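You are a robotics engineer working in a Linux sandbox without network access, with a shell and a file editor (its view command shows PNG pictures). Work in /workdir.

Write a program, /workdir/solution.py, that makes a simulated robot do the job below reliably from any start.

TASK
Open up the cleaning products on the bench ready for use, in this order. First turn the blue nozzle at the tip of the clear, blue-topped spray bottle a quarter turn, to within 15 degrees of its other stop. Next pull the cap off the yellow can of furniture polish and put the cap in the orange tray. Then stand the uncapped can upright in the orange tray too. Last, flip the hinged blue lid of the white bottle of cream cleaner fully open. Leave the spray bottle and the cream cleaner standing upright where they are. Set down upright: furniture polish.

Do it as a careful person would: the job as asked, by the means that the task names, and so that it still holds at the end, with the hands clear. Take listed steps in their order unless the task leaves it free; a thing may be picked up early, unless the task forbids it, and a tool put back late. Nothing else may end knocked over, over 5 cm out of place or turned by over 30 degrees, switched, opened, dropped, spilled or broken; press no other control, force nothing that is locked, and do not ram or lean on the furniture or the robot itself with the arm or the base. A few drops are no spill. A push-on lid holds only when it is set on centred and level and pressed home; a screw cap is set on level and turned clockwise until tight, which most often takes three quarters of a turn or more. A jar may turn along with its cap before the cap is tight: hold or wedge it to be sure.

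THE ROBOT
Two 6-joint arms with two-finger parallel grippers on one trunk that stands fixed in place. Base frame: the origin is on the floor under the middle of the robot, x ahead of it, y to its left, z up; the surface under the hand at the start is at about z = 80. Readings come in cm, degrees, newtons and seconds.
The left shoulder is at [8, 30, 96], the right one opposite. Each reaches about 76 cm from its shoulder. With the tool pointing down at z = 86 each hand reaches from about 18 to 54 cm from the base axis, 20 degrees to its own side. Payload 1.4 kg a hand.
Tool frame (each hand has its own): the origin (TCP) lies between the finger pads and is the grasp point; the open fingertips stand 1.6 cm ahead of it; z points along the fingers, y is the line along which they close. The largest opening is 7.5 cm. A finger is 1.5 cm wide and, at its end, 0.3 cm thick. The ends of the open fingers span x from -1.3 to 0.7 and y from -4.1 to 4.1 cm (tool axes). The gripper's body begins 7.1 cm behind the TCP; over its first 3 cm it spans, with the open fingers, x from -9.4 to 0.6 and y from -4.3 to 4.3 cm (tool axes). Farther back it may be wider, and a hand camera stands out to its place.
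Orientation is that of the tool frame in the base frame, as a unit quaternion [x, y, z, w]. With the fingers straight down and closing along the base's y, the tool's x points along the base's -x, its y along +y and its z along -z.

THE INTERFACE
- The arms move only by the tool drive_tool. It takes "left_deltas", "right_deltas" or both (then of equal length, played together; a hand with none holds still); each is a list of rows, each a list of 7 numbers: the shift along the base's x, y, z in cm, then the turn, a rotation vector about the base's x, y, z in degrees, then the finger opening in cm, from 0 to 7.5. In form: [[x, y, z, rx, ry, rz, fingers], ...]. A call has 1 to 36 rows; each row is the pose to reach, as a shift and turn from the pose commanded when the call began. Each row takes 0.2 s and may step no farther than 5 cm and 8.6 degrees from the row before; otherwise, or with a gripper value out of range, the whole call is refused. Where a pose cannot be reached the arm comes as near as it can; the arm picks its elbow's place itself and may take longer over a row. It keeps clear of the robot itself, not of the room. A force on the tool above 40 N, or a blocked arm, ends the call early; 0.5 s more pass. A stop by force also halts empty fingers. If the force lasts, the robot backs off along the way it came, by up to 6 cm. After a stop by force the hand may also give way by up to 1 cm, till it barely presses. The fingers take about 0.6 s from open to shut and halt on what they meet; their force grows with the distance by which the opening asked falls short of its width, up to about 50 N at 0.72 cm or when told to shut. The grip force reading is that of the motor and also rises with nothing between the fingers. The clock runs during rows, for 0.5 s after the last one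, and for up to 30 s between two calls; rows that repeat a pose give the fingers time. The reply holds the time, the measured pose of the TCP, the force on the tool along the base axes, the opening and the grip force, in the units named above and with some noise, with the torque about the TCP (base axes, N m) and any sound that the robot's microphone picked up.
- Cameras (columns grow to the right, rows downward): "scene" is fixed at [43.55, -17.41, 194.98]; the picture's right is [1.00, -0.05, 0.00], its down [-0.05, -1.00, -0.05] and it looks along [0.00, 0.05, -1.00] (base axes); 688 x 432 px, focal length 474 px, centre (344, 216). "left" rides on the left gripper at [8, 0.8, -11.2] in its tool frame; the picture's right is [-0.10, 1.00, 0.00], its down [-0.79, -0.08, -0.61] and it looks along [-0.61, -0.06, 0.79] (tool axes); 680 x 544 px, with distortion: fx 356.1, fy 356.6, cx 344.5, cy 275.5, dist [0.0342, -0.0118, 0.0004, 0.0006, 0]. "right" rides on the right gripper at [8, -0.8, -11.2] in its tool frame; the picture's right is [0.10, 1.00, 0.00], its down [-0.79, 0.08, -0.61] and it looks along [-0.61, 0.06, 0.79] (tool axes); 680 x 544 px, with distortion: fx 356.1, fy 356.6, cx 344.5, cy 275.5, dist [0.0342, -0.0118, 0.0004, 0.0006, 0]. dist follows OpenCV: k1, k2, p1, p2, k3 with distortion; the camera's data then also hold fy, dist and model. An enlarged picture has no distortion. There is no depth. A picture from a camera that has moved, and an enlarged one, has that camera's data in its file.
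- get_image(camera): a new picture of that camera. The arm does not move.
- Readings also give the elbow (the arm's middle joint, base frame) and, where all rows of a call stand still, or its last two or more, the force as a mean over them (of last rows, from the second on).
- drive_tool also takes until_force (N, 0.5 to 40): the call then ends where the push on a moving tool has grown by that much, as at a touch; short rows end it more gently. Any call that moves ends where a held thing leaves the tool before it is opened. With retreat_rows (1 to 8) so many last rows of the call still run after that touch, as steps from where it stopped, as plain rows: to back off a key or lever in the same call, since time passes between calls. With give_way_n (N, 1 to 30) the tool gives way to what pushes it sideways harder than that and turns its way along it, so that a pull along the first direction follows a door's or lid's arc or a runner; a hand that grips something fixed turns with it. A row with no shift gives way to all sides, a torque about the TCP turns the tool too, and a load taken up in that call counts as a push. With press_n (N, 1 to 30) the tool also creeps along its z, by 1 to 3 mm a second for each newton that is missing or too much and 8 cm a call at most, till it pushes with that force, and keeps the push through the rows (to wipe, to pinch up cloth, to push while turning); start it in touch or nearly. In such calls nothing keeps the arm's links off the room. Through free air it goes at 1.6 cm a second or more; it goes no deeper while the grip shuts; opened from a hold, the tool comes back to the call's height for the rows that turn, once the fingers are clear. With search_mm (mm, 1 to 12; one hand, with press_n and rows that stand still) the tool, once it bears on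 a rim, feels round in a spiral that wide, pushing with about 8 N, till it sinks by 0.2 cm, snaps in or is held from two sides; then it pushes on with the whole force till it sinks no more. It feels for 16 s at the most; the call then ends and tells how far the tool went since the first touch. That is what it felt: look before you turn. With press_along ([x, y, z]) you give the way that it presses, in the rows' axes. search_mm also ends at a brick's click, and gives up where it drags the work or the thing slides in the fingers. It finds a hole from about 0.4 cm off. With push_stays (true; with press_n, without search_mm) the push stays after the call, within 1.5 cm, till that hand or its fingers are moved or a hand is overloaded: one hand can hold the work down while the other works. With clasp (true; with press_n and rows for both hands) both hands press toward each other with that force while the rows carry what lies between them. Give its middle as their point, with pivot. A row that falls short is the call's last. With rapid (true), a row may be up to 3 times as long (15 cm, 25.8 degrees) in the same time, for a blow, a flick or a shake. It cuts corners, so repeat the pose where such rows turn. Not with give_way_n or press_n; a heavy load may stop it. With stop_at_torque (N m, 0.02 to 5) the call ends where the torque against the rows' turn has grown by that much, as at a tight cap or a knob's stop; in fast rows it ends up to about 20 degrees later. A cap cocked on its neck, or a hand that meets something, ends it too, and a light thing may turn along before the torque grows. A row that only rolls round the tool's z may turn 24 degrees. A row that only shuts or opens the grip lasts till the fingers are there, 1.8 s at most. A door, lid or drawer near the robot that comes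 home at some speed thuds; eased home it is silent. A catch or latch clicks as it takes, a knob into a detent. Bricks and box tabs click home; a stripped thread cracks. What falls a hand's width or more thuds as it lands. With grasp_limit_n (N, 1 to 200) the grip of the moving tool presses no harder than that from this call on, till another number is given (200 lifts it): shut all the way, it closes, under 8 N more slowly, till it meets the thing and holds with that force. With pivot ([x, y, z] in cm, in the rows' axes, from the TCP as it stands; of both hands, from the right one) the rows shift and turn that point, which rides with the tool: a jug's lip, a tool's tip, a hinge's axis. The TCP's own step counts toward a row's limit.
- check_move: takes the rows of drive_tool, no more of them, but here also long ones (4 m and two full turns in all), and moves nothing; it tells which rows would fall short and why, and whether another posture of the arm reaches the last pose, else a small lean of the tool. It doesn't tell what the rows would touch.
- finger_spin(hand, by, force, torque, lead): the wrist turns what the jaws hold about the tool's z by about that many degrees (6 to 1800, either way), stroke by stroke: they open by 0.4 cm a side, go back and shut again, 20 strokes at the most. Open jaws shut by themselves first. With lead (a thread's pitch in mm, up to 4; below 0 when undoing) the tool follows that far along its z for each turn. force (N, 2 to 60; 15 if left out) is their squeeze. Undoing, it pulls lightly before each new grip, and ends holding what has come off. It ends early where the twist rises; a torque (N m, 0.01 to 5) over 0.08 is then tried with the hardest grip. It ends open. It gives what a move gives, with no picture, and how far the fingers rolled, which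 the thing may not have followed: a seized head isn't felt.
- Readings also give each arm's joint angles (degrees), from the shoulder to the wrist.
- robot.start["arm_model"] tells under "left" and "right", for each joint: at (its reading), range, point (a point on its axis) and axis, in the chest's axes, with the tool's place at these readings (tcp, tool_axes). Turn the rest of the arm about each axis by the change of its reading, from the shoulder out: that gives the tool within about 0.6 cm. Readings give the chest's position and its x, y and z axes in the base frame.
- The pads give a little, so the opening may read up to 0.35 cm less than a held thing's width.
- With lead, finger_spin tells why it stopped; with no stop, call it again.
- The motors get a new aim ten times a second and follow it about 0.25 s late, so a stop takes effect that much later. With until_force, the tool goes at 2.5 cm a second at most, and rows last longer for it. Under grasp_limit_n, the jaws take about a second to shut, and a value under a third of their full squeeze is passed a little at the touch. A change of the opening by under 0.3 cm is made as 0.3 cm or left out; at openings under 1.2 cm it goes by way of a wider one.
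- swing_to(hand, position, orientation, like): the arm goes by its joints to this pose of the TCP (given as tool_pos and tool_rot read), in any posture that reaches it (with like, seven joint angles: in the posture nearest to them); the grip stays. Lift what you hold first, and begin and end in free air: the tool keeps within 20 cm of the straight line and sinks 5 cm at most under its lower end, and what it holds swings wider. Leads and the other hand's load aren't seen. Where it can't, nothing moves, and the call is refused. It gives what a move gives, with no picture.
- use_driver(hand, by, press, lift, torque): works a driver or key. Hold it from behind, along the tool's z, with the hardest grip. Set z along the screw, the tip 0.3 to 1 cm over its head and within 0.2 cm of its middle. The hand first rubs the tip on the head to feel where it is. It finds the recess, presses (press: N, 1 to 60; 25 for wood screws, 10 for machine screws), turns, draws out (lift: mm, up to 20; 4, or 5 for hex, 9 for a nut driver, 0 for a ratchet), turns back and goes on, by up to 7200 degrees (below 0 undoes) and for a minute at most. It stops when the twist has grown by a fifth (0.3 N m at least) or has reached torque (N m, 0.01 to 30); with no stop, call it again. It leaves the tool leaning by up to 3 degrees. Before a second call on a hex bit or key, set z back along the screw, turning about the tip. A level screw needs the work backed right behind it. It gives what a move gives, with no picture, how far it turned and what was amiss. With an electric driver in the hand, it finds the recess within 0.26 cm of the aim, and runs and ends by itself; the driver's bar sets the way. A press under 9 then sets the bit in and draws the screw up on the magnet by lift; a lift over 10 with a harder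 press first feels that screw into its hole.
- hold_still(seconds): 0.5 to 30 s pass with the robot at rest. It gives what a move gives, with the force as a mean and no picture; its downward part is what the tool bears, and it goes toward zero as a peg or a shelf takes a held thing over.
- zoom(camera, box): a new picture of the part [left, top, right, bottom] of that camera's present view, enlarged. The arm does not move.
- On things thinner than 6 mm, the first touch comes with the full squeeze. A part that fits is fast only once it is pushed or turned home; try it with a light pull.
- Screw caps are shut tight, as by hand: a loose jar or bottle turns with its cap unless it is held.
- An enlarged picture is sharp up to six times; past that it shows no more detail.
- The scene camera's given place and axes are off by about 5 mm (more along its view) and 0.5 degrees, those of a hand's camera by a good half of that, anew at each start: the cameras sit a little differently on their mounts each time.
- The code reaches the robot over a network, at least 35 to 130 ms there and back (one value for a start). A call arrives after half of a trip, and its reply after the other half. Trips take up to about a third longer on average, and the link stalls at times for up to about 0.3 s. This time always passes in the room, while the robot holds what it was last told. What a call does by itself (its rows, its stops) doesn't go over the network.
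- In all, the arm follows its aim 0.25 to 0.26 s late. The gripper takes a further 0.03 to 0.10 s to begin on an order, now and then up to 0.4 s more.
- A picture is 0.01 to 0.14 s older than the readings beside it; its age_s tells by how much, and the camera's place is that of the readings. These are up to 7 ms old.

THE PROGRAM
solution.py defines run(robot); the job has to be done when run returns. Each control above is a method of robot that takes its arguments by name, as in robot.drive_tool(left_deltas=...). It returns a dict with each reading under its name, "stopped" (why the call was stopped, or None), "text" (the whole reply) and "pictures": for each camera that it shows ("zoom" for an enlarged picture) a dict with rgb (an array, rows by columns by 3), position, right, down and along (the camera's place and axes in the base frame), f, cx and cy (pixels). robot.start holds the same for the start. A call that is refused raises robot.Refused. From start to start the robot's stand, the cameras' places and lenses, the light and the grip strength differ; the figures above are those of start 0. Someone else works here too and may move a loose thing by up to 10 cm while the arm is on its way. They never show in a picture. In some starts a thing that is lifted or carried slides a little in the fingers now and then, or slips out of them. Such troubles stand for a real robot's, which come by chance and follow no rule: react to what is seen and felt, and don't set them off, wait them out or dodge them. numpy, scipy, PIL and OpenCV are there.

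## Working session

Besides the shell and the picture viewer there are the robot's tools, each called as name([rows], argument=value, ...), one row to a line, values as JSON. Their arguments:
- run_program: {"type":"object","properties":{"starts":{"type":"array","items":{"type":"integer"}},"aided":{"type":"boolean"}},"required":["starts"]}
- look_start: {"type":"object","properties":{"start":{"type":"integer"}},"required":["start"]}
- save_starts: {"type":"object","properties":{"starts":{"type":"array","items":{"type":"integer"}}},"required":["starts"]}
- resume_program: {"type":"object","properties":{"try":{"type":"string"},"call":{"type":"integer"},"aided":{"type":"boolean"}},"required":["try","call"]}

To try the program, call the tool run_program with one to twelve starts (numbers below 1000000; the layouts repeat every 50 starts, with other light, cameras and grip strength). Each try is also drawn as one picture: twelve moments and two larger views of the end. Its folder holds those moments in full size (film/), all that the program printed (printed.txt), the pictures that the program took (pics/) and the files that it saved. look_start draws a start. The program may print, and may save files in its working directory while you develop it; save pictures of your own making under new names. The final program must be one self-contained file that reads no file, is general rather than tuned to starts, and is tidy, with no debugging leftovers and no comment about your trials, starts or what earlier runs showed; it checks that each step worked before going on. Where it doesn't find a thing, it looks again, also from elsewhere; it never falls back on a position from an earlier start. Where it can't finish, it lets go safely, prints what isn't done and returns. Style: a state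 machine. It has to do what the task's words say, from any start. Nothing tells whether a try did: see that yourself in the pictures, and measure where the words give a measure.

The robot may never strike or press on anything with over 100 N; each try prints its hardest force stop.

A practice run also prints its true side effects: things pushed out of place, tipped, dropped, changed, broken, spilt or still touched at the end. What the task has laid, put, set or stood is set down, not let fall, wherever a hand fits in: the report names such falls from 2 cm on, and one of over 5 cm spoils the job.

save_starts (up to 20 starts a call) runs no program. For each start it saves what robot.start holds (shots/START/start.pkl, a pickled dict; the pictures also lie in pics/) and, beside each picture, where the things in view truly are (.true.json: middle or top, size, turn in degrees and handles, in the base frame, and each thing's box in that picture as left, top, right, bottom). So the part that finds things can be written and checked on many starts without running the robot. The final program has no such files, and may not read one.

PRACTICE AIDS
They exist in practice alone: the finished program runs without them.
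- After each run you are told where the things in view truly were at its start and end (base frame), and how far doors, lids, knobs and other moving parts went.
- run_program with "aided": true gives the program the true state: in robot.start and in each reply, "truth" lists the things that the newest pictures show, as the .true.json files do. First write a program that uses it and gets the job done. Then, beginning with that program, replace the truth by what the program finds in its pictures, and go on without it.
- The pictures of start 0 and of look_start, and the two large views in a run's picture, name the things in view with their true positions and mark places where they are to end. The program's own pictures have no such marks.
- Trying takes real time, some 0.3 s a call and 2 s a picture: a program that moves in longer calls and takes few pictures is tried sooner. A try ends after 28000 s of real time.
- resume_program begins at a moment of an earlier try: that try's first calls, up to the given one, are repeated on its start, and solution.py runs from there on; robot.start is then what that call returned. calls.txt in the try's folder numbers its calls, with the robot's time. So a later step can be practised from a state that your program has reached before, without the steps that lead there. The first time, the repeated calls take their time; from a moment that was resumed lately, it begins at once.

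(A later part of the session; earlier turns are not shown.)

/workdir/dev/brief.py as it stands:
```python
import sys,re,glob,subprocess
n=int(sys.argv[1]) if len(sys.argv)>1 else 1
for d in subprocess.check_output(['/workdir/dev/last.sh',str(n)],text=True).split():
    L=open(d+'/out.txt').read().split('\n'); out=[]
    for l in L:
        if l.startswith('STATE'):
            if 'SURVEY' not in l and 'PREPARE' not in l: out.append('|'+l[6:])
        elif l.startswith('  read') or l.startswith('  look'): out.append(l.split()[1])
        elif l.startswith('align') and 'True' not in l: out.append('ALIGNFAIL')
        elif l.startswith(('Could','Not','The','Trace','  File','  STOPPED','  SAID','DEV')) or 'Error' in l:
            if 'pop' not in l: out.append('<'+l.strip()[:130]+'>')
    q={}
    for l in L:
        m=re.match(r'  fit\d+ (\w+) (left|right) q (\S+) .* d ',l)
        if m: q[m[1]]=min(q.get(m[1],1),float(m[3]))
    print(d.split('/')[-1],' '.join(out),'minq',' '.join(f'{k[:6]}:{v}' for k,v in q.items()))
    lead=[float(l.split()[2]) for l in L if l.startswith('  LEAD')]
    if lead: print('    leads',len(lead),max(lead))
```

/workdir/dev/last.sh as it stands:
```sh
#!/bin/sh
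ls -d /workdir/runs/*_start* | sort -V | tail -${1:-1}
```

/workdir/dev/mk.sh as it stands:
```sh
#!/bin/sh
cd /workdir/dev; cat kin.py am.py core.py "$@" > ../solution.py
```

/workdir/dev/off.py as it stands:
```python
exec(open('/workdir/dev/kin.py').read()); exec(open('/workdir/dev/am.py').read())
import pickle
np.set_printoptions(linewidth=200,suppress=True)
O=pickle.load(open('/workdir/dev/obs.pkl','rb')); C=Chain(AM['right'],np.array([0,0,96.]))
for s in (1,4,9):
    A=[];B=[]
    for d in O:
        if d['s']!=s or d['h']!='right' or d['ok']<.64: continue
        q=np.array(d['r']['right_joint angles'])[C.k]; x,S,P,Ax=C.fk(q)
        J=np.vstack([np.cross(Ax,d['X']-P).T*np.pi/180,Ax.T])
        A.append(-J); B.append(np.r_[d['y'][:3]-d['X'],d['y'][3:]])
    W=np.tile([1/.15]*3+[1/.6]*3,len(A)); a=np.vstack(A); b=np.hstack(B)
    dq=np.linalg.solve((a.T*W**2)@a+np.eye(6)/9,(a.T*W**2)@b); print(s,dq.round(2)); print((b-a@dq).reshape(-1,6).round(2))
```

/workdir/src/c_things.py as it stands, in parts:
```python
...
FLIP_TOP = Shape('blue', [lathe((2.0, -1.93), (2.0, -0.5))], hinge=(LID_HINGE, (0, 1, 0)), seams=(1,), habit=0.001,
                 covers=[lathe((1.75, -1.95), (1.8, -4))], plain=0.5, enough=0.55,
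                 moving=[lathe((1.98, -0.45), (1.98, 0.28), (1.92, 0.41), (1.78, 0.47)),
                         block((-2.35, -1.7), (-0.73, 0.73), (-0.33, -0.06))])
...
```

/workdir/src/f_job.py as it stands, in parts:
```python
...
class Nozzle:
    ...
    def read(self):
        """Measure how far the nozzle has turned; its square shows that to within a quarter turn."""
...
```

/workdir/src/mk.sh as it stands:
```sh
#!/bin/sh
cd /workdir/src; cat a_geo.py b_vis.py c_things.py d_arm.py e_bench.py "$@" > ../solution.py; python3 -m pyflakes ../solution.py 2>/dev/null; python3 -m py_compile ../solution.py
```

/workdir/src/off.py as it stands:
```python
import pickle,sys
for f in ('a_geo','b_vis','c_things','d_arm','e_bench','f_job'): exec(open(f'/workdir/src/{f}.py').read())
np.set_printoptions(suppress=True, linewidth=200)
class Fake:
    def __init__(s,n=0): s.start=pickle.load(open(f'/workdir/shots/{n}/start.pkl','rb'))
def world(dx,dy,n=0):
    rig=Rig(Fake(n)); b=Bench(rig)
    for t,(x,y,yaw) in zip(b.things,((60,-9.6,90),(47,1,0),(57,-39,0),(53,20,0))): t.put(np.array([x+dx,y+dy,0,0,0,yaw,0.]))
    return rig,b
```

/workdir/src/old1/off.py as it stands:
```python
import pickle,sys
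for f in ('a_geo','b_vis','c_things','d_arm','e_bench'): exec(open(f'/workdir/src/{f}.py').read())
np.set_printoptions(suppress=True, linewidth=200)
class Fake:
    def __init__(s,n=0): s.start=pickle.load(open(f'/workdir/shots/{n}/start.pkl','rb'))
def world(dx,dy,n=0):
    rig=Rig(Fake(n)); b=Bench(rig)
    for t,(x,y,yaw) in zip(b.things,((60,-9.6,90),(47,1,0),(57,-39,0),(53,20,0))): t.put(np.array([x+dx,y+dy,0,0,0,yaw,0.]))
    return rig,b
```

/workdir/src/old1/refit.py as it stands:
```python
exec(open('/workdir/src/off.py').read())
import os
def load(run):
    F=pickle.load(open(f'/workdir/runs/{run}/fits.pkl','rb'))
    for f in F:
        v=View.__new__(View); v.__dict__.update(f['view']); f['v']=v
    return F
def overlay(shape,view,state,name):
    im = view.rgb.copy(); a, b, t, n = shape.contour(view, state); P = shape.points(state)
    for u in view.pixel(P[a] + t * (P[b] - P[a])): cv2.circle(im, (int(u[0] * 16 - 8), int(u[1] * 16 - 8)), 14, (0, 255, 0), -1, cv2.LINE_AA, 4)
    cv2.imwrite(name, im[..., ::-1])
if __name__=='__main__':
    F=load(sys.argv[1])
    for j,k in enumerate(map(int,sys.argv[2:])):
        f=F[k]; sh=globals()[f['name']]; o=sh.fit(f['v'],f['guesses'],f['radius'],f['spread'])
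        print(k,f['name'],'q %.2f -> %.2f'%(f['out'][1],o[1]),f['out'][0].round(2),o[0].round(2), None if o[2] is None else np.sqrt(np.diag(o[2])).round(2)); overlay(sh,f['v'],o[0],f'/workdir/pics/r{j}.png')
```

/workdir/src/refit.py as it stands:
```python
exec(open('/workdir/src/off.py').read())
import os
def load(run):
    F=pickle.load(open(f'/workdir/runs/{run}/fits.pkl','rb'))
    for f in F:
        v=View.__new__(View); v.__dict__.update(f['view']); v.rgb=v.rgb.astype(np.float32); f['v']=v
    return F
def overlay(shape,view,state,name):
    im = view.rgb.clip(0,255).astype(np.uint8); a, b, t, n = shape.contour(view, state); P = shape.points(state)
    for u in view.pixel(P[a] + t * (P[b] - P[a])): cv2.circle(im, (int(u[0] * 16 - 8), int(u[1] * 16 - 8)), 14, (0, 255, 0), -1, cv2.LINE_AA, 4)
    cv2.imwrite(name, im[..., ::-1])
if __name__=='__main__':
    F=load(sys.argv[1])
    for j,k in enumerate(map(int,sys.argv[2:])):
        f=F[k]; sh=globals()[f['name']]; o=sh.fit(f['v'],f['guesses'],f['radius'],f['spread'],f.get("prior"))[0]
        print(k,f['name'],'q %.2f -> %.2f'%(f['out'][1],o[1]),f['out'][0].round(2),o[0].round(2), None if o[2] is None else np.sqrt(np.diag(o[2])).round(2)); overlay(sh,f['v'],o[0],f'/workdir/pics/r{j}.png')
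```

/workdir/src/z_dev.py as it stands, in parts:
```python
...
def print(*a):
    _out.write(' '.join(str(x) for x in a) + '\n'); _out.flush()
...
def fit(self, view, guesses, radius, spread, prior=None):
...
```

```bash
cd /workdir/src; ls ../runs | tail -50 | tr '\n' ' '; cat > t34.py <<'E'
import os; os.environ['OPENBLAS_NUM_THREADS']='1'
exec(open('/workdir/src/refit.py').read().split("if __name__")[0])
F=load(sys.argv[1])
for k,f in enumerate(F[:8]):
    print(k,f['name'],f['v'].camera,f['out'][1].round(2),f['out'][0].round(2))
for n,t in F[6]['truth'].items(): print(n,{k:v for k,v in t.items() if k in('centre','top','turn','now','size')})
E
python3 t34.py $(basename $(../dev/last.sh 1))
```

```text
041_start677 041_start683 042_start612 042_start649 042_start664 042_start677 043_start612 043_start636 043_start649 043_start664 044_start1101 044_start1207 044_start1313 044_start1419 044_start1525 044_start1631 044_start1737 044_start1843 044_start1949 044_start2054 044_start2160 044_start2266 045_start10003 045_start11005 045_start12001 045_start13009 045_start6009 045_start6020 046_start1000 046_start12001 046_start13009 046_start4029 046_start5003 046_start531 047_start531 047_start606 047_start612 048_start531 048_start649 049_start531 049_start649 050_start531 050_start649 051_start531 051_start649 052_start531 052_start649 053_start606 053_start612 053_start624 0 SPRAY scene 0.35 [ 54.93 -29.98 106.32   0.     0.   120.2   -0.  ]
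1 SPRAY scene 0.89 [ 60.55  -5.38 106.07  -0.02  -0.07  90.15   0.  ]
2 CAPPED_CAN scene 0.74 [47.55  5.31 98.09 -0.21 -0.1  -0.    0.  ]
3 FLIP_TOP scene 0.94 [ 57.52 -34.93 100.82  -0.     0.    -1.46   0.  ]
4 TRAY scene 0.94 [53.54 24.19 85.01 -0.03 -0.    0.05  0.  ]
5 FLIP_TOP scene 0.94 [ 57.52 -34.93 100.82  -0.     0.    -1.59   0.  ]
6 FLIP_TOP right 0.93 [ 58.04 -34.09 100.43   0.81   1.05  -1.59   0.  ]
7 FLIP_TOP right 0.94 [ 57.41 -35.24 101.04   0.36   0.18  -1.59   0.  ]
blue nozzle {'centre': [60.0, -4.6, 106.4], 'now': 0.0}
furniture polish can {'centre': [47.0, 6.0, 89.7], 'size': [5.7, 5.7, 19.5]}
tray {'top': [53.0, 25.0, 80.4], 'size': [23.0, 18.6]}
cream cleaner flip lid {'centre': [57.0, -34.0, 101.0], 'now': -0.0}
plastic tray {'centre': [53.0, 25.0, 82.6], 'size': [27.0, 22.6, 5.3]}
cream cleaner {'centre': [57.0, -34.0, 90.3], 'size': [8.0, 4.6, 20.5]}
checked cloth {'centre': [58.4, 26.0, 80.7]}
lid {'centre': [47.0, 6.0, 99.0], 'size': [5.7, 5.7, 5.2]}
blue-topped spray bottle {'centre': [60.0, -10.0, 90.7], 'size': [7.9, 7.9, 21.4]}
spray head {'centre': [60.0, -9.8, 94.1], 'size': [8.5, 3.4, 26.3]}
blue trigger {'centre': [60.0, -4.5, 102.8], 'now': -0.0}
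second drawer {'centre': [64.0, 42.0, 56.4], 'now': 0.0}
sponge {'centre': [84.0, -26.0, 81.6]}
nail brush {'centre': [85.0, -39.0, 81.7], 'size': [9.5, 3.6, 3.4]}
```

```bash
cd /workdir/src; cat > t34.py <<'E'
import os; os.environ['OPENBLAS_NUM_THREADS']='1'
exec(open('/workdir/src/refit.py').read().split("if __name__")[0])
for run in sys.argv[1:]:
    F=load(run)
    T=next((f['truth'] for f in F if 'cream cleaner flip lid' in f['truth'] and 'blue nozzle' in f['truth']),None)
    if T is None: print(run,'no truth'); continue
    sp=max((f for f in F[:6] if f['name']=='SPRAY' and f['v'].camera=='scene'),key=lambda f:f['out'][1])
    cr=max((f for f in F[:9] if f['name']=='FLIP_TOP' and f['v'].camera=='scene'),key=lambda f:f['out'][1])
    es=sp['out'][0][:3]-T['blue nozzle']['centre']
    o=FLIP_TOP.fit(cr['v'],cr['guesses'],cr['radius'],cr['spread'],cr['prior'])[0]
    c=np.array(T['cream cleaner flip lid']['centre'])
    print(run,'spray',es.round(2),'old',(cr['out'][0][:3]-c-es).round(2),'%.1f'%cr['out'][0][5],'new',(o[0][:3]-c-es).round(2),'%.1f q %.2f'%(o[0][5],o[1]))
E
python3 t34.py $(cd ../runs; ls -d 041_* 044_*)
```

```text
041_start606 spray [ 0.7   0.19 -0.6 ] old [ 0.02 -0.13 -0.05] -1.0 new [-0.1  -0.04  0.23] -0.7 q 0.90
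041_start612 spray [ 0.33 -0.02 -0.13] old [-0.02 -0.27  0.13] -0.7 new [ 0.   -0.23  0.42] 1.0 q 0.86
041_start618 spray [ 0.26 -1.73 -0.2 ] old [-0.37 -0.18 -0.13] 0.9 new [-0.35 -0.07  0.16] 0.6 q 0.95
041_start624 spray [ 0.56 -0.79 -0.34] old [ 0.05 -0.28 -0.18] -1.2 new [-0.04 -0.14  0.17] -1.5 q 0.94
041_start630 spray [ 0.77 -1.06  0.22] old [ 0.02 -0.41 -0.27] -1.9 new [-0.1  -0.21  0.03] -1.9 q 0.91
041_start636 spray [0.25 0.31 0.02] old [ 0.11 -0.17  0.09] -1.3 new [-0.   -0.11  0.31] -0.7 q 0.88
041_start642 spray [-0.53 -0.38 -0.31] old [-0.11 -0.07 -0.27] -0.8 new [-0.11 -0.06 -0.18] -0.8 q 0.92
041_start649 spray [-0.14 -0.83 -0.13] old [ 0.08 -0.12  0.12] -0.7 new [ 0.1  -0.12  0.16] -0.7 q 0.95
041_start657 spray [ 0.14 -0.38 -0.43] old [ 0.18 -0.01 -0.92] -0.4 new [ 0.14  0.   -0.61] -0.5 q 0.92
041_start664 spray [ 1.49 -0.32 -0.11] old [-0.15 -0.18 -0.24] -1.8 new [-0.2  -0.03  0.14] -1.6 q 0.93
041_start677 spray [-0.93  0.6  -0.8 ] old [ 0.22 -0.09 -0.37] -0.8 new [ 0.21 -0.07 -0.33] -1.0 q 0.92
041_start683 spray [-0.24 -1.17  0.24] old [-0.18 -0.37 -0.14] -1.7 new [-0.19 -0.21  0.1 ] -1.5 q 0.94
044_start1101 spray [ 0.01  0.2  -0.04] old [-0.02 -0.16 -0.31] -1.4 new [-0.11 -0.02 -0.08] -1.3 q 0.90
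044_start1207 spray [ 0.12 -0.76 -0.46] old [-0.09 -0.19 -0.23] -0.9 new [-0.11 -0.16  0.02] -1.0 q 0.92
044_start1313 spray [ 0.08 -1.4   0.24] old [ 0.4  -0.49 -0.33] -1.1 new [ 0.28 -0.27  0.02] -1.1 q 0.93
044_start1419 spray [-0.02  0.08  0.08] old [ 0.23 -0.27 -0.24] -0.6 new [-0.   -0.23  0.39] -0.9 q 0.89
044_start1525 spray [ 0.53  1.49 -0.57] old [ 0.04 -0.05 -0.4 ] -1.7 new [ 0.03  0.01 -0.25] -1.2 q 0.93
044_start1631 spray [ 1.28 -0.68 -0.27] old [ 0.11 -0.26 -0.27] -1.3 new [-0.01 -0.1   0.19] -1.1 q 0.93
044_start1737 spray [-0.16  0.65 -0.58] old [-0.19 -0.11 -0.32] 0.5 new [-0.2  -0.08 -0.  ] 1.3 q 0.88
044_start1843 spray [-0.17  0.44 -0.06] old [-0.07 -0.17 -0.25] -1.1 new [-0.22 -0.15  0.22] -1.4 q 0.89
044_start1949 spray [ 0.8   0.98 -1.43] old [ 0.21 -0.12 -0.51] 0.1 new [ 0.15 -0.13 -0.16] 0.1 q 0.92
044_start2054 spray [-0.18 -0.02 -1.1 ] old [-0.28 -0.07 -0.74] 1.7 new [-0.26 -0.04 -0.64] 1.3 q 0.94
044_start2160 spray [ 0.15  0.89 -0.  ] old [ 0.25 -0.13 -0.28] -0.8 new [ 0.23 -0.   -0.02] -0.7 q 0.94
044_start2266 spray [ 0.52 -2.02 -0.8 ] old [ 0.14 -0.19  0.09] -1.2 new [ 0.   -0.06  0.4 ] -1.4 q 0.87
```

```bash
cd /workdir/src; ./mk.sh f_job.py g_main.py z_dev.py; grep -n "rapid\|stretch" ../solution.py
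```

```text
730:        stretch = 3 if options.get('rapid') else 1
735:            rows += list(np.linspace(rows[-1], goal, 2 + int(size / stretch))[1:])
927:        stretches = (0, -0.08, 0.08, -0.16, 0.16)[:1 + 2 * int(slack / 2)]
928:        tries = itertools.product(stretches, (0, -1.5, 1.5) if twist > 2 else [0], angles or [expected[6]])
929:        guesses = [np.r_[expected[:6] + np.r_[sightline * stretch, unit(sightline) * twist * roll], angle] for stretch, roll, angle in tries]
```

run_program(starts=[531,700,701,702,703,704,709,727,716,728,734,747], aided=true)

```text
start 531: the program ran to its end; ended at 342 s after 291 calls; force stops 0; side effects: none; picture: runs/054_start531/film.png
truly, at the start (base frame, cm): blue nozzle middle [65.0, 0.4, 106.4], turned to 0.0 degrees (shut 0.0, open 90.0); furniture polish can middle [52.0, 11.0, 89.7], turned -90.0 degrees; tray top [58.0, 30.0, 80.4], turned 0.0 degrees; cream cleaner flip lid middle [62.0, -29.0, 101.0], turned to -0.0 degrees (shut 0.0, open 150.0); plastic tray middle [58.0, 30.0, 82.6], turned 0.0 degrees; cream cleaner middle [62.0, -29.0, 90.3], turned -90.0 degrees; lid middle [52.0, 11.0, 99.0], turned -90.0 degrees; checked cloth middle [63.4, 31.0, 80.7], its own corners [[69.6, 37.7, 80.9], [69.2, 38.0, 81.0], [69.4, 36.2, 81.3], [68.9, 36.1, 81.3]], 26% lying open; blue-topped spray bottle middle [65.0, -5.0, 90.7], turned -90.0 degrees; top drawer middle [69.0, 47.0, 68.6], slid to 0.0 (shut 0.0, open 47.5); spray head middle [65.0, -4.8, 94.1], turned -90.0 degrees; blue trigger middle [65.0, 0.5, 102.8], turned to -0.0 degrees (shut 0.0, open 30.0)
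truly, at the end (base frame, cm): blue nozzle middle [65.0, 0.4, 106.4], turned to 86.2 degrees (shut 0.0, open 90.0); furniture polish can middle [51.4, 25.8, 90.1], turned -91.0 degrees; tray top [58.0, 30.0, 80.4], turned 0.0 degrees; cream cleaner flip lid middle [65.9, -29.1, 101.4], turned to 150.0 degrees (shut 0.0, open 150.0); lid middle [53.4, 32.5, 83.0], turned -90.0 degrees; cream cleaner middle [62.0, -28.9, 90.3], turned -92.0 degrees; plastic tray middle [58.0, 30.0, 82.6], turned 0.0 degrees
truly, parts that move: blue nozzle turns from 0 (shut) to 90 (open) degrees: 0 at the start, 0 to 86.2 on the way, 86.2 at the end; cream cleaner flip lid turns from 0 (shut) to 150 (open) degrees: -0 at the start, -0 to 150 on the way, 150 at the end; top drawer slides from 0 (shut) to 475 (open) mm: 0 at the start, 0 to 0 on the way, 0 at the end; blue trigger turns from 0 (shut) to 30 (open) degrees: -0 at the start, -0 to -0 on the way, -0 at the end; second drawer slides from 0 (shut) to 475 (open) mm: 0 at the start, 0 to 0 on the way, 0 at the end; kitchen cleaner trigger turns from 0 (shut) to 20 (open) degrees: -0 at the start, -0 to -0 on the way, -0 at the end

start 700: the program ran to its end; ended at 330 s after 287 calls; force stops 0; side effects: none; picture: runs/054_start700/film.png
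truly, at the start (base frame, cm): blue nozzle middle [60.0, -9.6, 106.4], turned to 0.0 degrees (shut 0.0, open 90.0); furniture polish can middle [47.0, 1.0, 89.7], turned -90.0 degrees; tray top [53.0, 20.0, 80.4], turned 0.0 degrees; cream cleaner flip lid middle [57.0, -39.0, 101.0], turned to -0.0 degrees (shut 0.0, open 150.0); plastic tray middle [53.0, 20.0, 82.6], turned 0.0 degrees; cream cleaner middle [57.0, -39.0, 90.3], turned -90.0 degrees; checked cloth middle [58.4, 21.0, 80.7], its own corners [[64.6, 27.7, 80.9], [64.2, 28.0, 81.0], [64.4, 26.2, 81.3], [63.9, 26.1, 81.3]], 26% lying open; blue-topped spray bottle middle [60.0, -15.0, 90.7], turned -90.0 degrees; spray head middle [60.0, -14.8, 94.1], turned -90.0 degrees; lid middle [47.0, 1.0, 99.0], turned -90.0 degrees; blue trigger middle [60.0, -9.5, 102.8], turned to -0.0 degrees (shut 0.0, open 30.0); top drawer middle [64.0, 37.0, 68.6], slid to 0.0 (shut 0.0, open 47.5); second drawer middle [64.0, 37.0, 56.4], slid to 0.0 (shut 0.0, open 47.5); sponge middle [84.0, -31.0, 81.6]
truly, at the end (base frame, cm): blue nozzle middle [60.9, -9.2, 106.4], turned to 90.0 degrees (shut 0.0, open 90.0); furniture polish can middle [47.5, 16.2, 90.1], turned -74.0 degrees; cream cleaner flip lid middle [60.9, -38.9, 101.4], turned to 150.0 degrees (shut 0.0, open 150.0); cream cleaner middle [57.0, -39.0, 90.3], turned -89.0 degrees; lid middle [48.1, 23.9, 83.0], turned -120.0 degrees; spray head middle [60.2, -14.2, 94.1], turned -98.0 degrees; blue-topped spray bottle middle [60.2, -14.5, 90.7], turned -98.0 degrees; blue trigger middle [60.9, -9.1, 102.8], turned to -0.0 degrees (shut 0.0, open 30.0)
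truly, parts that move: blue nozzle turns from 0 (shut) to 90 (open) degrees: 0 at the start, 0 to 90 on the way, 90 at the end; cream cleaner flip lid turns from 0 (shut) to 150 (open) degrees: -0 at the start, -0 to 150 on the way, 150 at the end; blue trigger turns from 0 (shut) to 30 (open) degrees: -0 at the start, -0 to -0 on the way, -0 at the end; top drawer slides from 0 (shut) to 475 (open) mm: 0 at the start, 0 to 0 on the way, 0 at the end; second drawer slides from 0 (shut) to 475 (open) mm: 0 at the start, 0 to 0 on the way, 0 at the end; third drawer slides from 0 (shut) to 475 (open) mm: 0 at the start, 0 to 0 on the way, 0 at the end

start 701: the program ran to its end; ended at 352 s after 285 calls; force stops 0; side effects: none; picture: runs/054_start701/film.png
truly, at the start (base frame, cm): blue nozzle middle [65.0, -9.6, 106.4], turned to 0.0 degrees (shut 0.0, open 90.0); furniture polish can middle [52.0, 1.0, 89.7], turned -90.0 degrees; tray top [58.0, 20.0, 80.4], turned 0.0 degrees; cream cleaner flip lid middle [62.0, -39.0, 101.0], turned to -0.0 degrees (shut 0.0, open 150.0); plastic tray middle [58.0, 20.0, 82.6], turned 0.0 degrees; cream cleaner middle [62.0, -39.0, 90.3], turned -90.0 degrees; checked cloth middle [63.4, 21.0, 80.7], its own corners [[69.6, 27.7, 80.9], [69.2, 28.0, 81.0], [69.4, 26.2, 81.3], [68.9, 26.1, 81.3]], 26% lying open; blue-topped spray bottle middle [65.0, -15.0, 90.7], turned -90.0 degrees; lid middle [52.0, 1.0, 99.0], turned -90.0 degrees; spray head middle [65.0, -14.8, 94.1], turned -90.0 degrees; blue trigger middle [65.0, -9.5, 102.8], turned to -0.0 degrees (shut 0.0, open 30.0); top drawer middle [69.0, 37.0, 68.6], slid to 0.0 (shut 0.0, open 47.5); second drawer middle [69.0, 37.0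, 56.4], slid to 0.0 (shut 0.0, open 47.5)
truly, at the end (base frame, cm): blue nozzle middle [63.8, -8.9, 106.4], turned to 86.8 degrees (shut 0.0, open 90.0); furniture polish can middle [50.9, 15.8, 90.1], turned -75.0 degrees; cream cleaner flip lid middle [66.0, -39.0, 101.4], turned to 150.0 degrees (shut 0.0, open 150.0); cream cleaner middle [62.0, -39.0, 90.3], turned -90.0 degrees; lid middle [52.0, 22.7, 83.0], turned -60.0 degrees; spray head middle [64.9, -13.9, 94.1], turned -78.0 degrees
truly, parts that move: blue nozzle turns from 0 (shut) to 90 (open) degrees: 0 at the start, 0 to 86.8 on the way, 86.8 at the end; cream cleaner flip lid turns from 0 (shut) to 150 (open) degrees: -0 at the start, -0 to 150 on the way, 150 at the end; blue trigger turns from 0 (shut) to 30 (open) degrees: -0 at the start, -0 to -0 on the way, -0 at the end; top drawer slides from 0 (shut) to 475 (open) mm: 0 at the start, 0 to 0 on the way, 0 at the end; second drawer slides from 0 (shut) to 475 (open) mm: 0 at the start, 0 to 0 on the way, 0 at the end

start 702: the program ran to its end; ended at 332 s after 305 calls; force stops 0; side effects: none; picture: runs/054_start702/film.png
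truly, at the start (base frame, cm): blue nozzle middle [55.0, -4.6, 106.4], turned to 0.0 degrees (shut 0.0, open 90.0); furniture polish can middle [42.0, 6.0, 89.7], turned -90.0 degrees; tray top [48.0, 25.0, 80.4], turned 0.0 degrees; cream cleaner flip lid middle [52.0, -34.0, 101.0], turned to -0.0 degrees (shut 0.0, open 150.0); plastic tray middle [48.0, 25.0, 82.6], turned 0.0 degrees; cream cleaner middle [52.0, -34.0, 90.3], turned -90.0 degrees; checked cloth middle [53.4, 26.0, 80.7], its own corners [[59.6, 32.7, 80.9], [59.2, 33.0, 81.0], [59.4, 31.2, 81.3], [58.9, 31.1, 81.3]], 26% lying open; blue-topped spray bottle middle [55.0, -10.0, 90.7], turned -90.0 degrees; lid middle [42.0, 6.0, 99.0], turned -90.0 degrees; spray head middle [55.0, -9.8, 94.1], turned -90.0 degrees; sponge middle [79.0, -26.0, 81.6]; nail brush middle [80.0, -39.0, 81.7], turned -20.0 degrees; measuring jug middle [82.5, 20.0, 87.2], turned 110.0 degrees
truly, at the end (base frame, cm): blue nozzle middle [55.1, -4.4, 106.4], turned to 84.6 degrees (shut 0.0, open 90.0); furniture polish can middle [42.8, 21.1, 90.1], turned -89.0 degrees; tray top [48.4, 25.0, 80.4], turned 0.0 degrees; cream cleaner flip lid middle [56.0, -34.0, 101.4], turned to 150.0 degrees (shut 0.0, open 150.0); cream cleaner middle [52.0, -34.0, 90.3], turned -89.0 degrees; lid middle [42.7, 28.2, 83.0], turned -47.0 degrees; plastic tray middle [48.4, 25.0, 82.6], turned 0.0 degrees; spray head middle [55.0, -9.6, 94.1], turned -91.0 degrees; checked cloth middle [53.8, 26.0, 80.7], its own corners [[60.0, 32.6, 80.9], [59.6, 32.9, 81.0], [59.9, 31.1, 81.3], [59.4, 31.0, 81.3]], 26% lying open
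truly, parts that move: blue nozzle turns from 0 (shut) to 90 (open) degrees: 0 at the start, 0 to 84.6 on the way, 84.6 at the end; cream cleaner flip lid turns from 0 (shut) to 150 (open) degrees: -0 at the start, -0 to 150 on the way, 150 at the end; blue trigger turns from 0 (shut) to 30 (open) degrees: -0 at the start, -0 to -0 on the way, -0 at the end; kitchen cleaner trigger turns from 0 (shut) to 20 (open) degrees: -0 at the start, -0 to -0 on the way, -0 at the end

start 703: the program ran to its end; ended at 369 s after 334 calls; force stops 0; side effects: none; picture: runs/054_start703/film.png
truly, at the start (base frame, cm): blue nozzle middle [65.0, -4.6, 106.4], turned to 0.0 degrees (shut 0.0, open 90.0); furniture polish can middle [52.0, 6.0, 89.7], turned -90.0 degrees; tray top [58.0, 25.0, 80.4], turned 0.0 degrees; cream cleaner flip lid middle [62.0, -34.0, 101.0], turned to -0.0 degrees (shut 0.0, open 150.0); plastic tray middle [58.0, 25.0, 82.6], turned 0.0 degrees; cream cleaner middle [62.0, -34.0, 90.3], turned -90.0 degrees; checked cloth middle [63.4, 26.0, 80.7], its own corners [[69.6, 32.7, 80.9], [69.2, 33.0, 81.0], [69.4, 31.2, 81.3], [68.9, 31.1, 81.3]], 26% lying open; lid middle [52.0, 6.0, 99.0], turned -90.0 degrees; blue-topped spray bottle middle [65.0, -10.0, 90.7], turned -90.0 degrees; spray head middle [65.0, -9.8, 94.1], turned -90.0 degrees; top drawer middle [69.0, 42.0, 68.6], slid to 0.0 (shut 0.0, open 47.5); blue trigger middle [65.0, -4.5, 102.8], turned to -0.0 degrees (shut 0.0, open 30.0)
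truly, at the end (base frame, cm): blue nozzle middle [64.7, -4.5, 106.4], turned to 82.0 degrees (shut 0.0, open 90.0); furniture polish can middle [52.5, 21.2, 90.1], turned -76.0 degrees; tray top [58.3, 25.0, 80.4], turned 0.0 degrees; cream cleaner flip lid middle [65.9, -34.0, 101.4], turned to 150.0 degrees (shut 0.0, open 150.0); cream cleaner middle [62.0, -34.0, 90.3], turned -90.0 degrees; lid middle [51.5, 28.5, 83.0], turned -76.0 degrees
truly, parts that move: blue nozzle turns from 0 (shut) to 90 (open) degrees: 0 at the start, 0 to 82 on the way, 82 at the end; cream cleaner flip lid turns from 0 (shut) to 150 (open) degrees: -0 at the start, -0 to 150 on the way, 150 at the end; top drawer slides from 0 (shut) to 475 (open) mm: 0 at the start, 0 to 0 on the way, 0 at the end; blue trigger turns from 0 (shut) to 30 (open) degrees: -0 at the start, -0 to -0 on the way, -0 at the end; second drawer slides from 0 (shut) to 475 (open) mm: 0 at the start, 0 to 0 on the way, 0 at the end

start 704: the program ran to its end; ended at 348 s after 295 calls; force stops 0; side effects: none; picture: runs/054_start704/film.png
truly, at the start (base frame, cm): blue nozzle middle [60.0, -4.6, 106.4], turned to 0.0 degrees (shut 0.0, open 90.0); furniture polish can middle [47.0, 6.0, 89.7], turned -90.0 degrees; tray top [53.0, 25.0, 80.4], turned 0.0 degrees; cream cleaner flip lid middle [57.0, -34.0, 101.0], turned to -0.0 degrees (shut 0.0, open 150.0); plastic tray middle [53.0, 25.0, 82.6], turned 0.0 degrees; cream cleaner middle [57.0, -34.0, 90.3], turned -90.0 degrees; checked cloth middle [58.4, 26.0, 80.7], its own corners [[64.6, 32.7, 80.9], [64.2, 33.0, 81.0], [64.4, 31.2, 81.3], [63.9, 31.1, 81.3]], 26% lying open; lid middle [47.0, 6.0, 99.0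], turned -90.0 degrees; blue-topped spray bottle middle [60.0, -10.0, 90.7], turned -90.0 degrees; spray head middle [60.0, -9.8, 94.1], turned -90.0 degrees; blue trigger middle [60.0, -4.5, 102.8], turned to -0.0 degrees (shut 0.0, open 30.0); second drawer middle [64.0, 42.0, 56.4], slid to 0.0 (shut 0.0, open 47.5)
truly, at the end (base frame, cm): blue nozzle middle [60.3, -4.3, 106.4], turned to 90.0 degrees (shut 0.0, open 90.0); furniture polish can middle [47.4, 21.1, 90.1], turned -74.0 degrees; tray top [53.0, 25.0, 80.4], turned 0.0 degrees; cream cleaner flip lid middle [60.9, -34.0, 101.4], turned to 150.0 degrees (shut 0.0, open 150.0); cream cleaner middle [57.0, -34.0, 90.3], turned -90.0 degrees; lid middle [48.2, 28.8, 83.0], turned -105.0 degrees; plastic tray middle [53.0, 25.0, 82.6], turned 0.0 degrees; spray head middle [60.1, -9.5, 94.1], turned -93.0 degrees
truly, parts that move: blue nozzle turns from 0 (shut) to 90 (open) degrees: 0 at the start, 0 to 90 on the way, 90 at the end; cream cleaner flip lid turns from 0 (shut) to 150 (open) degrees: -0 at the start, -0 to 150 on the way, 150 at the end; blue trigger turns from 0 (shut) to 30 (open) degrees: -0 at the start, -0 to -0 on the way, -0 at the end; second drawer slides from 0 (shut) to 475 (open) mm: 0 at the start, 0 to 0 on the way, 0 at the end; third drawer slides from 0 (shut) to 475 (open) mm: 0 at the start, 0 to 0 on the way, 0 at the end; kitchen cleaner trigger turns from 0 (shut) to 20 (open) degrees: -0 at the start, -0 to -0 on the way, -0 at the end

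start 709: the program ran to its end; ended at 372 s after 332 calls; force stops 0; side effects: none; picture: runs/054_start709/film.png
truly, at the start (base frame, cm): blue nozzle middle [55.0, 0.4, 106.4], turned to 0.0 degrees (shut 0.0, open 90.0); furniture polish can middle [42.0, 11.0, 89.7], turned -90.0 degrees; tray top [48.0, 30.0, 80.4], turned 0.0 degrees; cream cleaner flip lid middle [52.0, -29.0, 101.0], turned to -0.0 degrees (shut 0.0, open 150.0); plastic tray middle [48.0, 30.0, 82.6], turned 0.0 degrees; checked cloth middle [53.4, 31.0, 80.7], its own corners [[59.6, 37.7, 80.9], [59.2, 38.0, 81.0], [59.4, 36.2, 81.3], [58.9, 36.1, 81.3]], 26% lying open; cream cleaner middle [52.0, -29.0, 90.3], turned -90.0 degrees; lid middle [42.0, 11.0, 99.0], turned -90.0 degrees; blue-topped spray bottle middle [55.0, -5.0, 90.7], turned -90.0 degrees; blue trigger middle [55.0, 0.5, 102.8], turned to -0.0 degrees (shut 0.0, open 30.0); spray head middle [55.0, -4.8, 94.1], turned -90.0 degrees; measuring jug middle [82.5, 25.0, 87.2], turned 110.0 degrees
truly, at the end (base frame, cm): blue nozzle middle [54.6, 0.5, 106.4], turned to 88.5 degrees (shut 0.0, open 90.0); furniture polish can middle [41.4, 25.7, 90.1], turned -89.0 degrees; tray top [48.1, 30.0, 80.4], turned 0.0 degrees; cream cleaner flip lid middle [55.9, -29.0, 101.4], turned to 147.7 degrees (shut 0.0, open 150.0); cream cleaner middle [52.0, -29.0, 90.3], turned -90.0 degrees; lid middle [42.5, 32.6, 83.0], turned -61.0 degrees; plastic tray middle [48.1, 30.0, 82.6], turned 0.0 degrees; checked cloth middle [53.5, 31.0, 80.7], its own corners [[59.7, 37.7, 80.9], [59.3, 38.0, 81.0], [59.5, 36.2, 81.3], [59.0, 36.1, 81.3]], 26% lying open; spray head middle [54.9, -4.7, 94.1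], turned -87.0 degrees
truly, parts that move: blue nozzle turns from 0 (shut) to 90 (open) degrees: 0 at the start, 0 to 88.5 on the way, 88.5 at the end; cream cleaner flip lid turns from 0 (shut) to 150 (open) degrees: -0 at the start, -0 to 147.7 on the way, 147.7 at the end; blue trigger turns from 0 (shut) to 30 (open) degrees: -0 at the start, -0 to -0 on the way, -0 at the end; kitchen cleaner trigger turns from 0 (shut) to 20 (open) degrees: -0 at the start, -0 to -0 on the way, -0 at the end

start 727: the program ran to its end; ended at 362 s after 302 calls; force stops 0; side effects: none; picture: runs/054_start727/film.png
truly, at the start (base frame, cm): blue nozzle middle [65.0, 0.4, 106.4], turned to 0.0 degrees (shut 0.0, open 90.0); furniture polish can middle [52.0, 11.0, 89.7], turned -90.0 degrees; tray top [58.0, 30.0, 80.4], turned 0.0 degrees; cream cleaner flip lid middle [62.0, -29.0, 101.0], turned to -0.0 degrees (shut 0.0, open 150.0); plastic tray middle [58.0, 30.0, 82.6], turned 0.0 degrees; cream cleaner middle [62.0, -29.0, 90.3], turned -90.0 degrees; lid middle [52.0, 11.0, 99.0], turned -90.0 degrees; checked cloth middle [63.4, 31.0, 80.7], its own corners [[69.6, 37.7, 80.9], [69.2, 38.0, 81.0], [69.4, 36.2, 81.3], [68.9, 36.1, 81.3]], 26% lying open; blue-topped spray bottle middle [65.0, -5.0, 90.7], turned -90.0 degrees; spray head middle [65.0, -4.8, 94.1], turned -90.0 degrees; top drawer middle [69.0, 47.0, 68.6], slid to 0.0 (shut 0.0, open 47.5); blue trigger middle [65.0, 0.5, 102.8], turned to -0.0 degrees (shut 0.0, open 30.0)
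truly, at the end (base frame, cm): blue nozzle middle [65.0, 0.7, 106.4], turned to 79.8 degrees (shut 0.0, open 90.0); furniture polish can middle [52.3, 26.1, 90.1], turned -74.0 degrees; tray top [58.0, 30.0, 80.4], turned 0.0 degrees; cream cleaner flip lid middle [65.9, -29.1, 101.4], turned to 150.0 degrees (shut 0.0, open 150.0); lid middle [53.1, 34.0, 83.0], turned -104.0 degrees; cream cleaner middle [62.0, -28.9, 90.3], turned -93.0 degrees; plastic tray middle [58.0, 30.0, 82.6], turned 0.0 degrees
truly, parts that move: blue nozzle turns from 0 (shut) to 90 (open) degrees: 0 at the start, 0 to 79.8 on the way, 79.8 at the end; cream cleaner flip lid turns from 0 (shut) to 150 (open) degrees: -0 at the start, -0 to 150 on the way, 150 at the end; top drawer slides from 0 (shut) to 475 (open) mm: 0 at the start, 0 to 0 on the way, 0 at the end; blue trigger turns from 0 (shut) to 30 (open) degrees: -0 at the start, -0 to -0 on the way, -0 at the end; second drawer slides from 0 (shut) to 475 (open) mm: 0 at the start, 0 to 0 on the way, 0 at the end; kitchen cleaner trigger turns from 0 (shut) to 20 (open) degrees: -0 at the start, -0 to -0 on the way, -0 at the end

start 716: the program ran to its end; ended at 273 s after 241 calls; force stops 0; side effects: none; picture: runs/054_start716/film.png
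truly, at the start (base frame, cm): blue nozzle middle [65.0, -9.6, 106.4], turned to 0.0 degrees (shut 0.0, open 90.0); furniture polish can middle [52.0, 1.0, 89.7], turned -90.0 degrees; tray top [58.0, 20.0, 80.4], turned 0.0 degrees; cream cleaner flip lid middle [62.0, -39.0, 101.0], turned to -0.0 degrees (shut 0.0, open 150.0); plastic tray middle [58.0, 20.0, 82.6], turned 0.0 degrees; cream cleaner middle [62.0, -39.0, 90.3], turned -90.0 degrees; checked cloth middle [63.4, 21.0, 80.7], its own corners [[69.6, 27.7, 80.9], [69.2, 28.0, 81.0], [69.4, 26.2, 81.3], [68.9, 26.1, 81.3]], 26% lying open; blue-topped spray bottle middle [65.0, -15.0, 90.7], turned -90.0 degrees; lid middle [52.0, 1.0, 99.0], turned -90.0 degrees; spray head middle [65.0, -14.8, 94.1], turned -90.0 degrees; blue trigger middle [65.0, -9.5, 102.8], turned to -0.0 degrees (shut 0.0, open 30.0); top drawer middle [69.0, 37.0, 68.6], slid to 0.0 (shut 0.0, open 47.5); second drawer middle [69.0, 37.0, 56.4], slid to 0.0 (shut 0.0, open 47.5)
truly, at the end (base frame, cm): blue nozzle middle [64.7, -9.5, 106.4], turned to 83.2 degrees (shut 0.0, open 90.0); furniture polish can middle [53.2, 14.6, 90.1], turned -89.0 degrees; cream cleaner flip lid middle [65.8, -39.2, 101.4], turned to 150.0 degrees (shut 0.0, open 150.0); cream cleaner middle [61.9, -38.9, 90.3], turned -94.0 degrees; lid middle [52.4, 21.8, 83.0], turned -75.0 degrees; spray head middle [64.9, -14.6, 94.1], turned -88.0 degrees
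truly, parts that move: blue nozzle turns from 0 (shut) to 90 (open) degrees: 0 at the start, 0 to 83.2 on the way, 83.2 at the end; cream cleaner flip lid turns from 0 (shut) to 150 (open) degrees: -0 at the start, -0 to 150 on the way, 150 at the end; blue trigger turns from 0 (shut) to 30 (open) degrees: -0 at the start, -0 to -0 on the way, -0 at the end; top drawer slides from 0 (shut) to 475 (open) mm: 0 at the start, 0 to 0 on the way, 0 at the end; second drawer slides from 0 (shut) to 475 (open) mm: 0 at the start, 0 to 0 on the way, 0 at the end

start 728: the program ran to its end; ended at 356 s after 307 calls; force stops 0; side effects: none; picture: runs/054_start728/film.png
truly, at the start (base frame, cm): blue nozzle middle [65.0, -4.6, 106.4], turned to 0.0 degrees (shut 0.0, open 90.0); furniture polish can middle [52.0, 6.0, 89.7], turned -90.0 degrees; tray top [58.0, 25.0, 80.4], turned 0.0 degrees; cream cleaner flip lid middle [62.0, -34.0, 101.0], turned to -0.0 degrees (shut 0.0, open 150.0); plastic tray middle [58.0, 25.0, 82.6], turned 0.0 degrees; cream cleaner middle [62.0, -34.0, 90.3], turned -90.0 degrees; checked cloth middle [63.4, 26.0, 80.7], its own corners [[69.6, 32.7, 80.9], [69.2, 33.0, 81.0], [69.4, 31.2, 81.3], [68.9, 31.1, 81.3]], 26% lying open; lid middle [52.0, 6.0, 99.0], turned -90.0 degrees; blue-topped spray bottle middle [65.0, -10.0, 90.7], turned -90.0 degrees; spray head middle [65.0, -9.8, 94.1], turned -90.0 degrees; top drawer middle [69.0, 42.0, 68.6], slid to 0.0 (shut 0.0, open 47.5); blue trigger middle [65.0, -4.5, 102.8], turned to -0.0 degrees (shut 0.0, open 30.0)
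truly, at the end (base frame, cm): blue nozzle middle [64.9, -4.3, 106.4], turned to 83.1 degrees (shut 0.0, open 90.0); furniture polish can middle [52.3, 19.7, 90.1], turned -84.0 degrees; tray top [58.0, 25.0, 80.4], turned 0.0 degrees; cream cleaner flip lid middle [65.7, -34.2, 101.4], turned to 150.0 degrees (shut 0.0, open 150.0); cream cleaner middle [61.8, -33.9, 90.3], turned -95.0 degrees; lid middle [52.1, 27.5, 83.0], turned -46.0 degrees
truly, parts that move: blue nozzle turns from 0 (shut) to 90 (open) degrees: 0 at the start, 0 to 83.1 on the way, 83.1 at the end; cream cleaner flip lid turns from 0 (shut) to 150 (open) degrees: -0 at the start, -0 to 150 on the way, 150 at the end; top drawer slides from 0 (shut) to 475 (open) mm: 0 at the start, 0 to 0 on the way, 0 at the end; blue trigger turns from 0 (shut) to 30 (open) degrees: -0 at the start, -0 to -0 on the way, -0 at the end; second drawer slides from 0 (shut) to 475 (open) mm: 0 at the start, 0 to 0 on the way, 0 at the end; kitchen cleaner trigger turns from 0 (shut) to 20 (open) degrees: -0 at the start, -0 to -0 on the way, -0 at the end

start 734: the program ran to its end; ended at 372 s after 330 calls; force stops 0; side effects: none; picture: runs/054_start734/film.png
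truly, at the start (base frame, cm): blue nozzle middle [55.0, -4.6, 106.4], turned to 0.0 degrees (shut 0.0, open 90.0); furniture polish can middle [42.0, 6.0, 89.7], turned -90.0 degrees; tray top [48.0, 25.0, 80.4], turned 0.0 degrees; cream cleaner flip lid middle [52.0, -34.0, 101.0], turned to -0.0 degrees (shut 0.0, open 150.0); plastic tray middle [48.0, 25.0, 82.6], turned 0.0 degrees; cream cleaner middle [52.0, -34.0, 90.3], turned -90.0 degrees; checked cloth middle [53.4, 26.0, 80.7], its own corners [[59.6, 32.7, 80.9], [59.2, 33.0, 81.0], [59.4, 31.2, 81.3], [58.9, 31.1, 81.3]], 26% lying open; blue-topped spray bottle middle [55.0, -10.0, 90.7], turned -90.0 degrees; lid middle [42.0, 6.0, 99.0], turned -90.0 degrees; spray head middle [55.0, -9.8, 94.1], turned -90.0 degrees; blue trigger middle [55.0, -4.5, 102.8], turned to -0.0 degrees (shut 0.0, open 30.0); sponge middle [79.0, -26.0, 81.6]; nail brush middle [80.0, -39.0, 81.7], turned -20.0 degrees; measuring jug middle [82.5, 20.0, 87.2], turned 110.0 degrees
truly, at the end (base frame, cm): blue nozzle middle [55.4, -4.4, 106.4], turned to 90.0 degrees (shut 0.0, open 90.0); furniture polish can middle [41.1, 20.6, 90.1], turned -89.0 degrees; tray top [48.0, 25.0, 80.4], turned 0.0 degrees; cream cleaner flip lid middle [55.9, -33.9, 101.4], turned to 150.0 degrees (shut 0.0, open 150.0); cream cleaner middle [52.0, -34.0, 90.3], turned -89.0 degrees; lid middle [42.4, 27.3, 83.0], turned -75.0 degrees; plastic tray middle [48.0, 25.0, 82.6], turned 0.0 degrees; spray head middle [55.1, -9.6, 94.1], turned -93.0 degrees; checked cloth middle [53.4, 26.0, 80.7], its own corners [[59.6, 32.7, 80.9], [59.2, 33.0, 81.0], [59.4, 31.2, 81.3], [58.9, 31.1, 81.3]], 26% lying open; blue-topped spray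 bottle middle [55.1, -9.8, 90.7], turned -93.0 degrees
truly, parts that move: blue nozzle turns from 0 (shut) to 90 (open) degrees: 0 at the start, 0 to 90 on the way, 90 at the end; cream cleaner flip lid turns from 0 (shut) to 150 (open) degrees: -0 at the start, -0 to 150 on the way, 150 at the end; blue trigger turns from 0 (shut) to 30 (open) degrees: -0 at the start, -0 to -0 on the way, -0 at the end

start 747: the program ran to its end; ended at 286 s after 259 calls; force stops 0; side effects: none; picture: runs/054_start747/film.png
truly, at the start (base frame, cm): blue nozzle middle [55.0, 0.4, 106.4], turned to 0.0 degrees (shut 0.0, open 90.0); furniture polish can middle [42.0, 11.0, 89.7], turned -90.0 degrees; tray top [48.0, 30.0, 80.4], turned 0.0 degrees; cream cleaner flip lid middle [52.0, -29.0, 101.0], turned to -0.0 degrees (shut 0.0, open 150.0); plastic tray middle [48.0, 30.0, 82.6], turned 0.0 degrees; checked cloth middle [53.4, 31.0, 80.7], its own corners [[59.6, 37.7, 80.9], [59.2, 38.0, 81.0], [59.4, 36.2, 81.3], [58.9, 36.1, 81.3]], 26% lying open; cream cleaner middle [52.0, -29.0, 90.3], turned -90.0 degrees; lid middle [42.0, 11.0, 99.0], turned -90.0 degrees; blue-topped spray bottle middle [55.0, -5.0, 90.7], turned -90.0 degrees; blue trigger middle [55.0, 0.5, 102.8], turned to -0.0 degrees (shut 0.0, open 30.0); spray head middle [55.0, -4.8, 94.1], turned -90.0 degrees; measuring jug middle [82.5, 25.0, 87.2], turned 110.0 degrees
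truly, at the end (base frame, cm): blue nozzle middle [55.1, 0.6, 106.4], turned to 85.6 degrees (shut 0.0, open 90.0); furniture polish can middle [42.5, 26.2, 90.1], turned -89.0 degrees; tray top [48.0, 30.0, 80.4], turned 0.0 degrees; cream cleaner flip lid middle [55.8, -28.9, 101.4], turned to 150.0 degrees (shut 0.0, open 150.0); cream cleaner middle [51.9, -29.1, 90.3], turned -88.0 degrees; lid middle [42.1, 32.8, 83.0], turned -60.0 degrees; plastic tray middle [48.0, 30.0, 82.6], turned 0.0 degrees; checked cloth middle [53.4, 31.0, 80.7], its own corners [[59.6, 37.7, 80.9], [59.2, 38.0, 81.0], [59.4, 36.2, 81.3], [58.9, 36.1, 81.3]], 26% lying open; spray head middle [55.0, -4.5, 94.1], turned -92.0 degrees
truly, parts that move: blue nozzle turns from 0 (shut) to 90 (open) degrees: 0 at the start, 0 to 85.6 on the way, 85.6 at the end; cream cleaner flip lid turns from 0 (shut) to 150 (open) degrees: -0 at the start, -0 to 150 on the way, 150 at the end; blue trigger turns from 0 (shut) to 30 (open) degrees: -0 at the start, -0 to -0 on the way, -0 at the end
```

```bash
cd /workdir; python3 dev/brief.py 12
```

```text
054_start531 |NOZZLE 0.3(0.0) 32.4(32.5) 69.5(69.0) 87.5(86.2) |UNCAP |STOW_CAP |STOW_CAN <STOPPED stopped in row 8 (right hand): the held thing left the tool; the commanded pose is now the measured one> <Could not stand the can upright in the tray: a move was stopped: stopped in row 8 (right hand): the held thing left the tool; the > |RECOVER |STOW_CAN |LID 28.3 151.8 minq SPRAY:0.78 CAPPED:0.74 CAP:0.78 OPEN_C:0.63 FLIP_T:0.81
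054_start700 |NOZZLE -0.2(0.0) 35.9(36.0) 73.1(71.8) 79.3(77.3) 90.3(90.0) |UNCAP |STOW_CAP |STOW_CAN |LID 32.9 150.3 minq SPRAY:0.78 CAPPED:0.73 CAP:0.9 OPEN_C:0.59 FLIP_T:0.81
054_start701 |NOZZLE 0.5(0.0) <Could not turn the spray bottle's nozzle: the nozzle is not to be made out.> |RECOVER |NOZZLE 29.8(29.4) 74.5(73.9) 86.9(86.8) |UNCAP |STOW_CAP |STOW_CAN |LID 31.8 150.2 minq SPRAY:0.64 CAPPED:0.72 CAP:0.87 OPEN_C:0.59 FLIP_T:0.81
054_start702 |NOZZLE 0.1(0.0) 43.3(43.4) 85.1(84.6) |UNCAP |STOW_CAP |STOW_CAN |LID 31.5 153.1 minq SPRAY:0.92 CAPPED:0.7 CAP:0.72 OPEN_C:0.62 FLIP_T:0.77
054_start703 |NOZZLE 0.5(0.0) 24.6(24.6) 63.8(63.2) 83.3(82.0) |UNCAP |STOW_CAP |STOW_CAN |LID 28.8 150.2 minq SPRAY:0.95 CAPPED:0.73 CAP:0.67 OPEN_C:0.58 FLIP_T:0.82
    leads 1 3.03
054_start704 |NOZZLE -0.1(0.0) 32.2(32.5) 67.5(66.7) 79.1(77.5) 90.0(90.0) |UNCAP |STOW_CAP |STOW_CAN |LID 32.7 150.3 minq SPRAY:0.86 CAPPED:0.74 CAP:0.89 OPEN_C:0.59 FLIP_T:0.81
054_start709 |NOZZLE -0.2(0.0) 36.0(36.3) 81.4(81.3) 88.6(88.5) |UNCAP |STOW_CAP |STOW_CAN |LID 26.9 149.2 minq SPRAY:0.87 CAPPED:0.68 CAP:0.87 OPEN_C:0.59 FLIP_T:0.8
054_start716 |NOZZLE 0.5(0.0) 38.3(38.7) 85.0(83.2) |UNCAP |STOW_CAP |STOW_CAN |LID 27.4 151.0 minq SPRAY:0.93 CAPPED:0.77 CAP:0.85 OPEN_C:0.64 FLIP_T:0.81
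054_start727 |NOZZLE -0.0(0.0) 31.1(32.1) 48.6(48.6) 66.6(66.2) 82.3(79.7) 82.5(79.8) |UNCAP |STOW_CAP |STOW_CAN |LID 29.3 150.9 minq SPRAY:0.78 CAPPED:0.74 CAP:0.87 OPEN_C:0.57 FLIP_T:0.81
    leads 3 3.2
054_start728 |NOZZLE 0.8(0.0) 24.0(23.8) 64.0(64.2) 84.7(83.1) |UNCAP |STOW_CAP |STOW_CAN <STOPPED stopped in row 8 (right hand): the held thing left the tool; the commanded pose is now the measured one> <Could not stand the can upright in the tray: a move was stopped: stopped in row 8 (right hand): the held thing left the tool; the > |RECOVER |STOW_CAN |LID 26.4 149.9 minq SPRAY:0.89 CAPPED:0.73 CAP:0.74 OPEN_C:0.59 FLIP_T:0.8
054_start734 |NOZZLE -0.1(0.0) 40.5(40.6) 80.1(78.6) 80.4(79.3) 90.0(90.0) |UNCAP |STOW_CAP |STOW_CAN |LID 30.2 153.4 minq SPRAY:0.87 CAPPED:0.69 CAP:0.91 OPEN_C:0.56 FLIP_T:0.75
054_start747 |NOZZLE 0.1(0.0) 35.5(35.5) 76.5(75.0) 85.9(85.6) |UNCAP |STOW_CAP |STOW_CAN |LID 30.7 153.1 minq SPRAY:0.81 CAPPED:0.69 CAP:0.8 OPEN_C:0.53 FLIP_T:0.77
```

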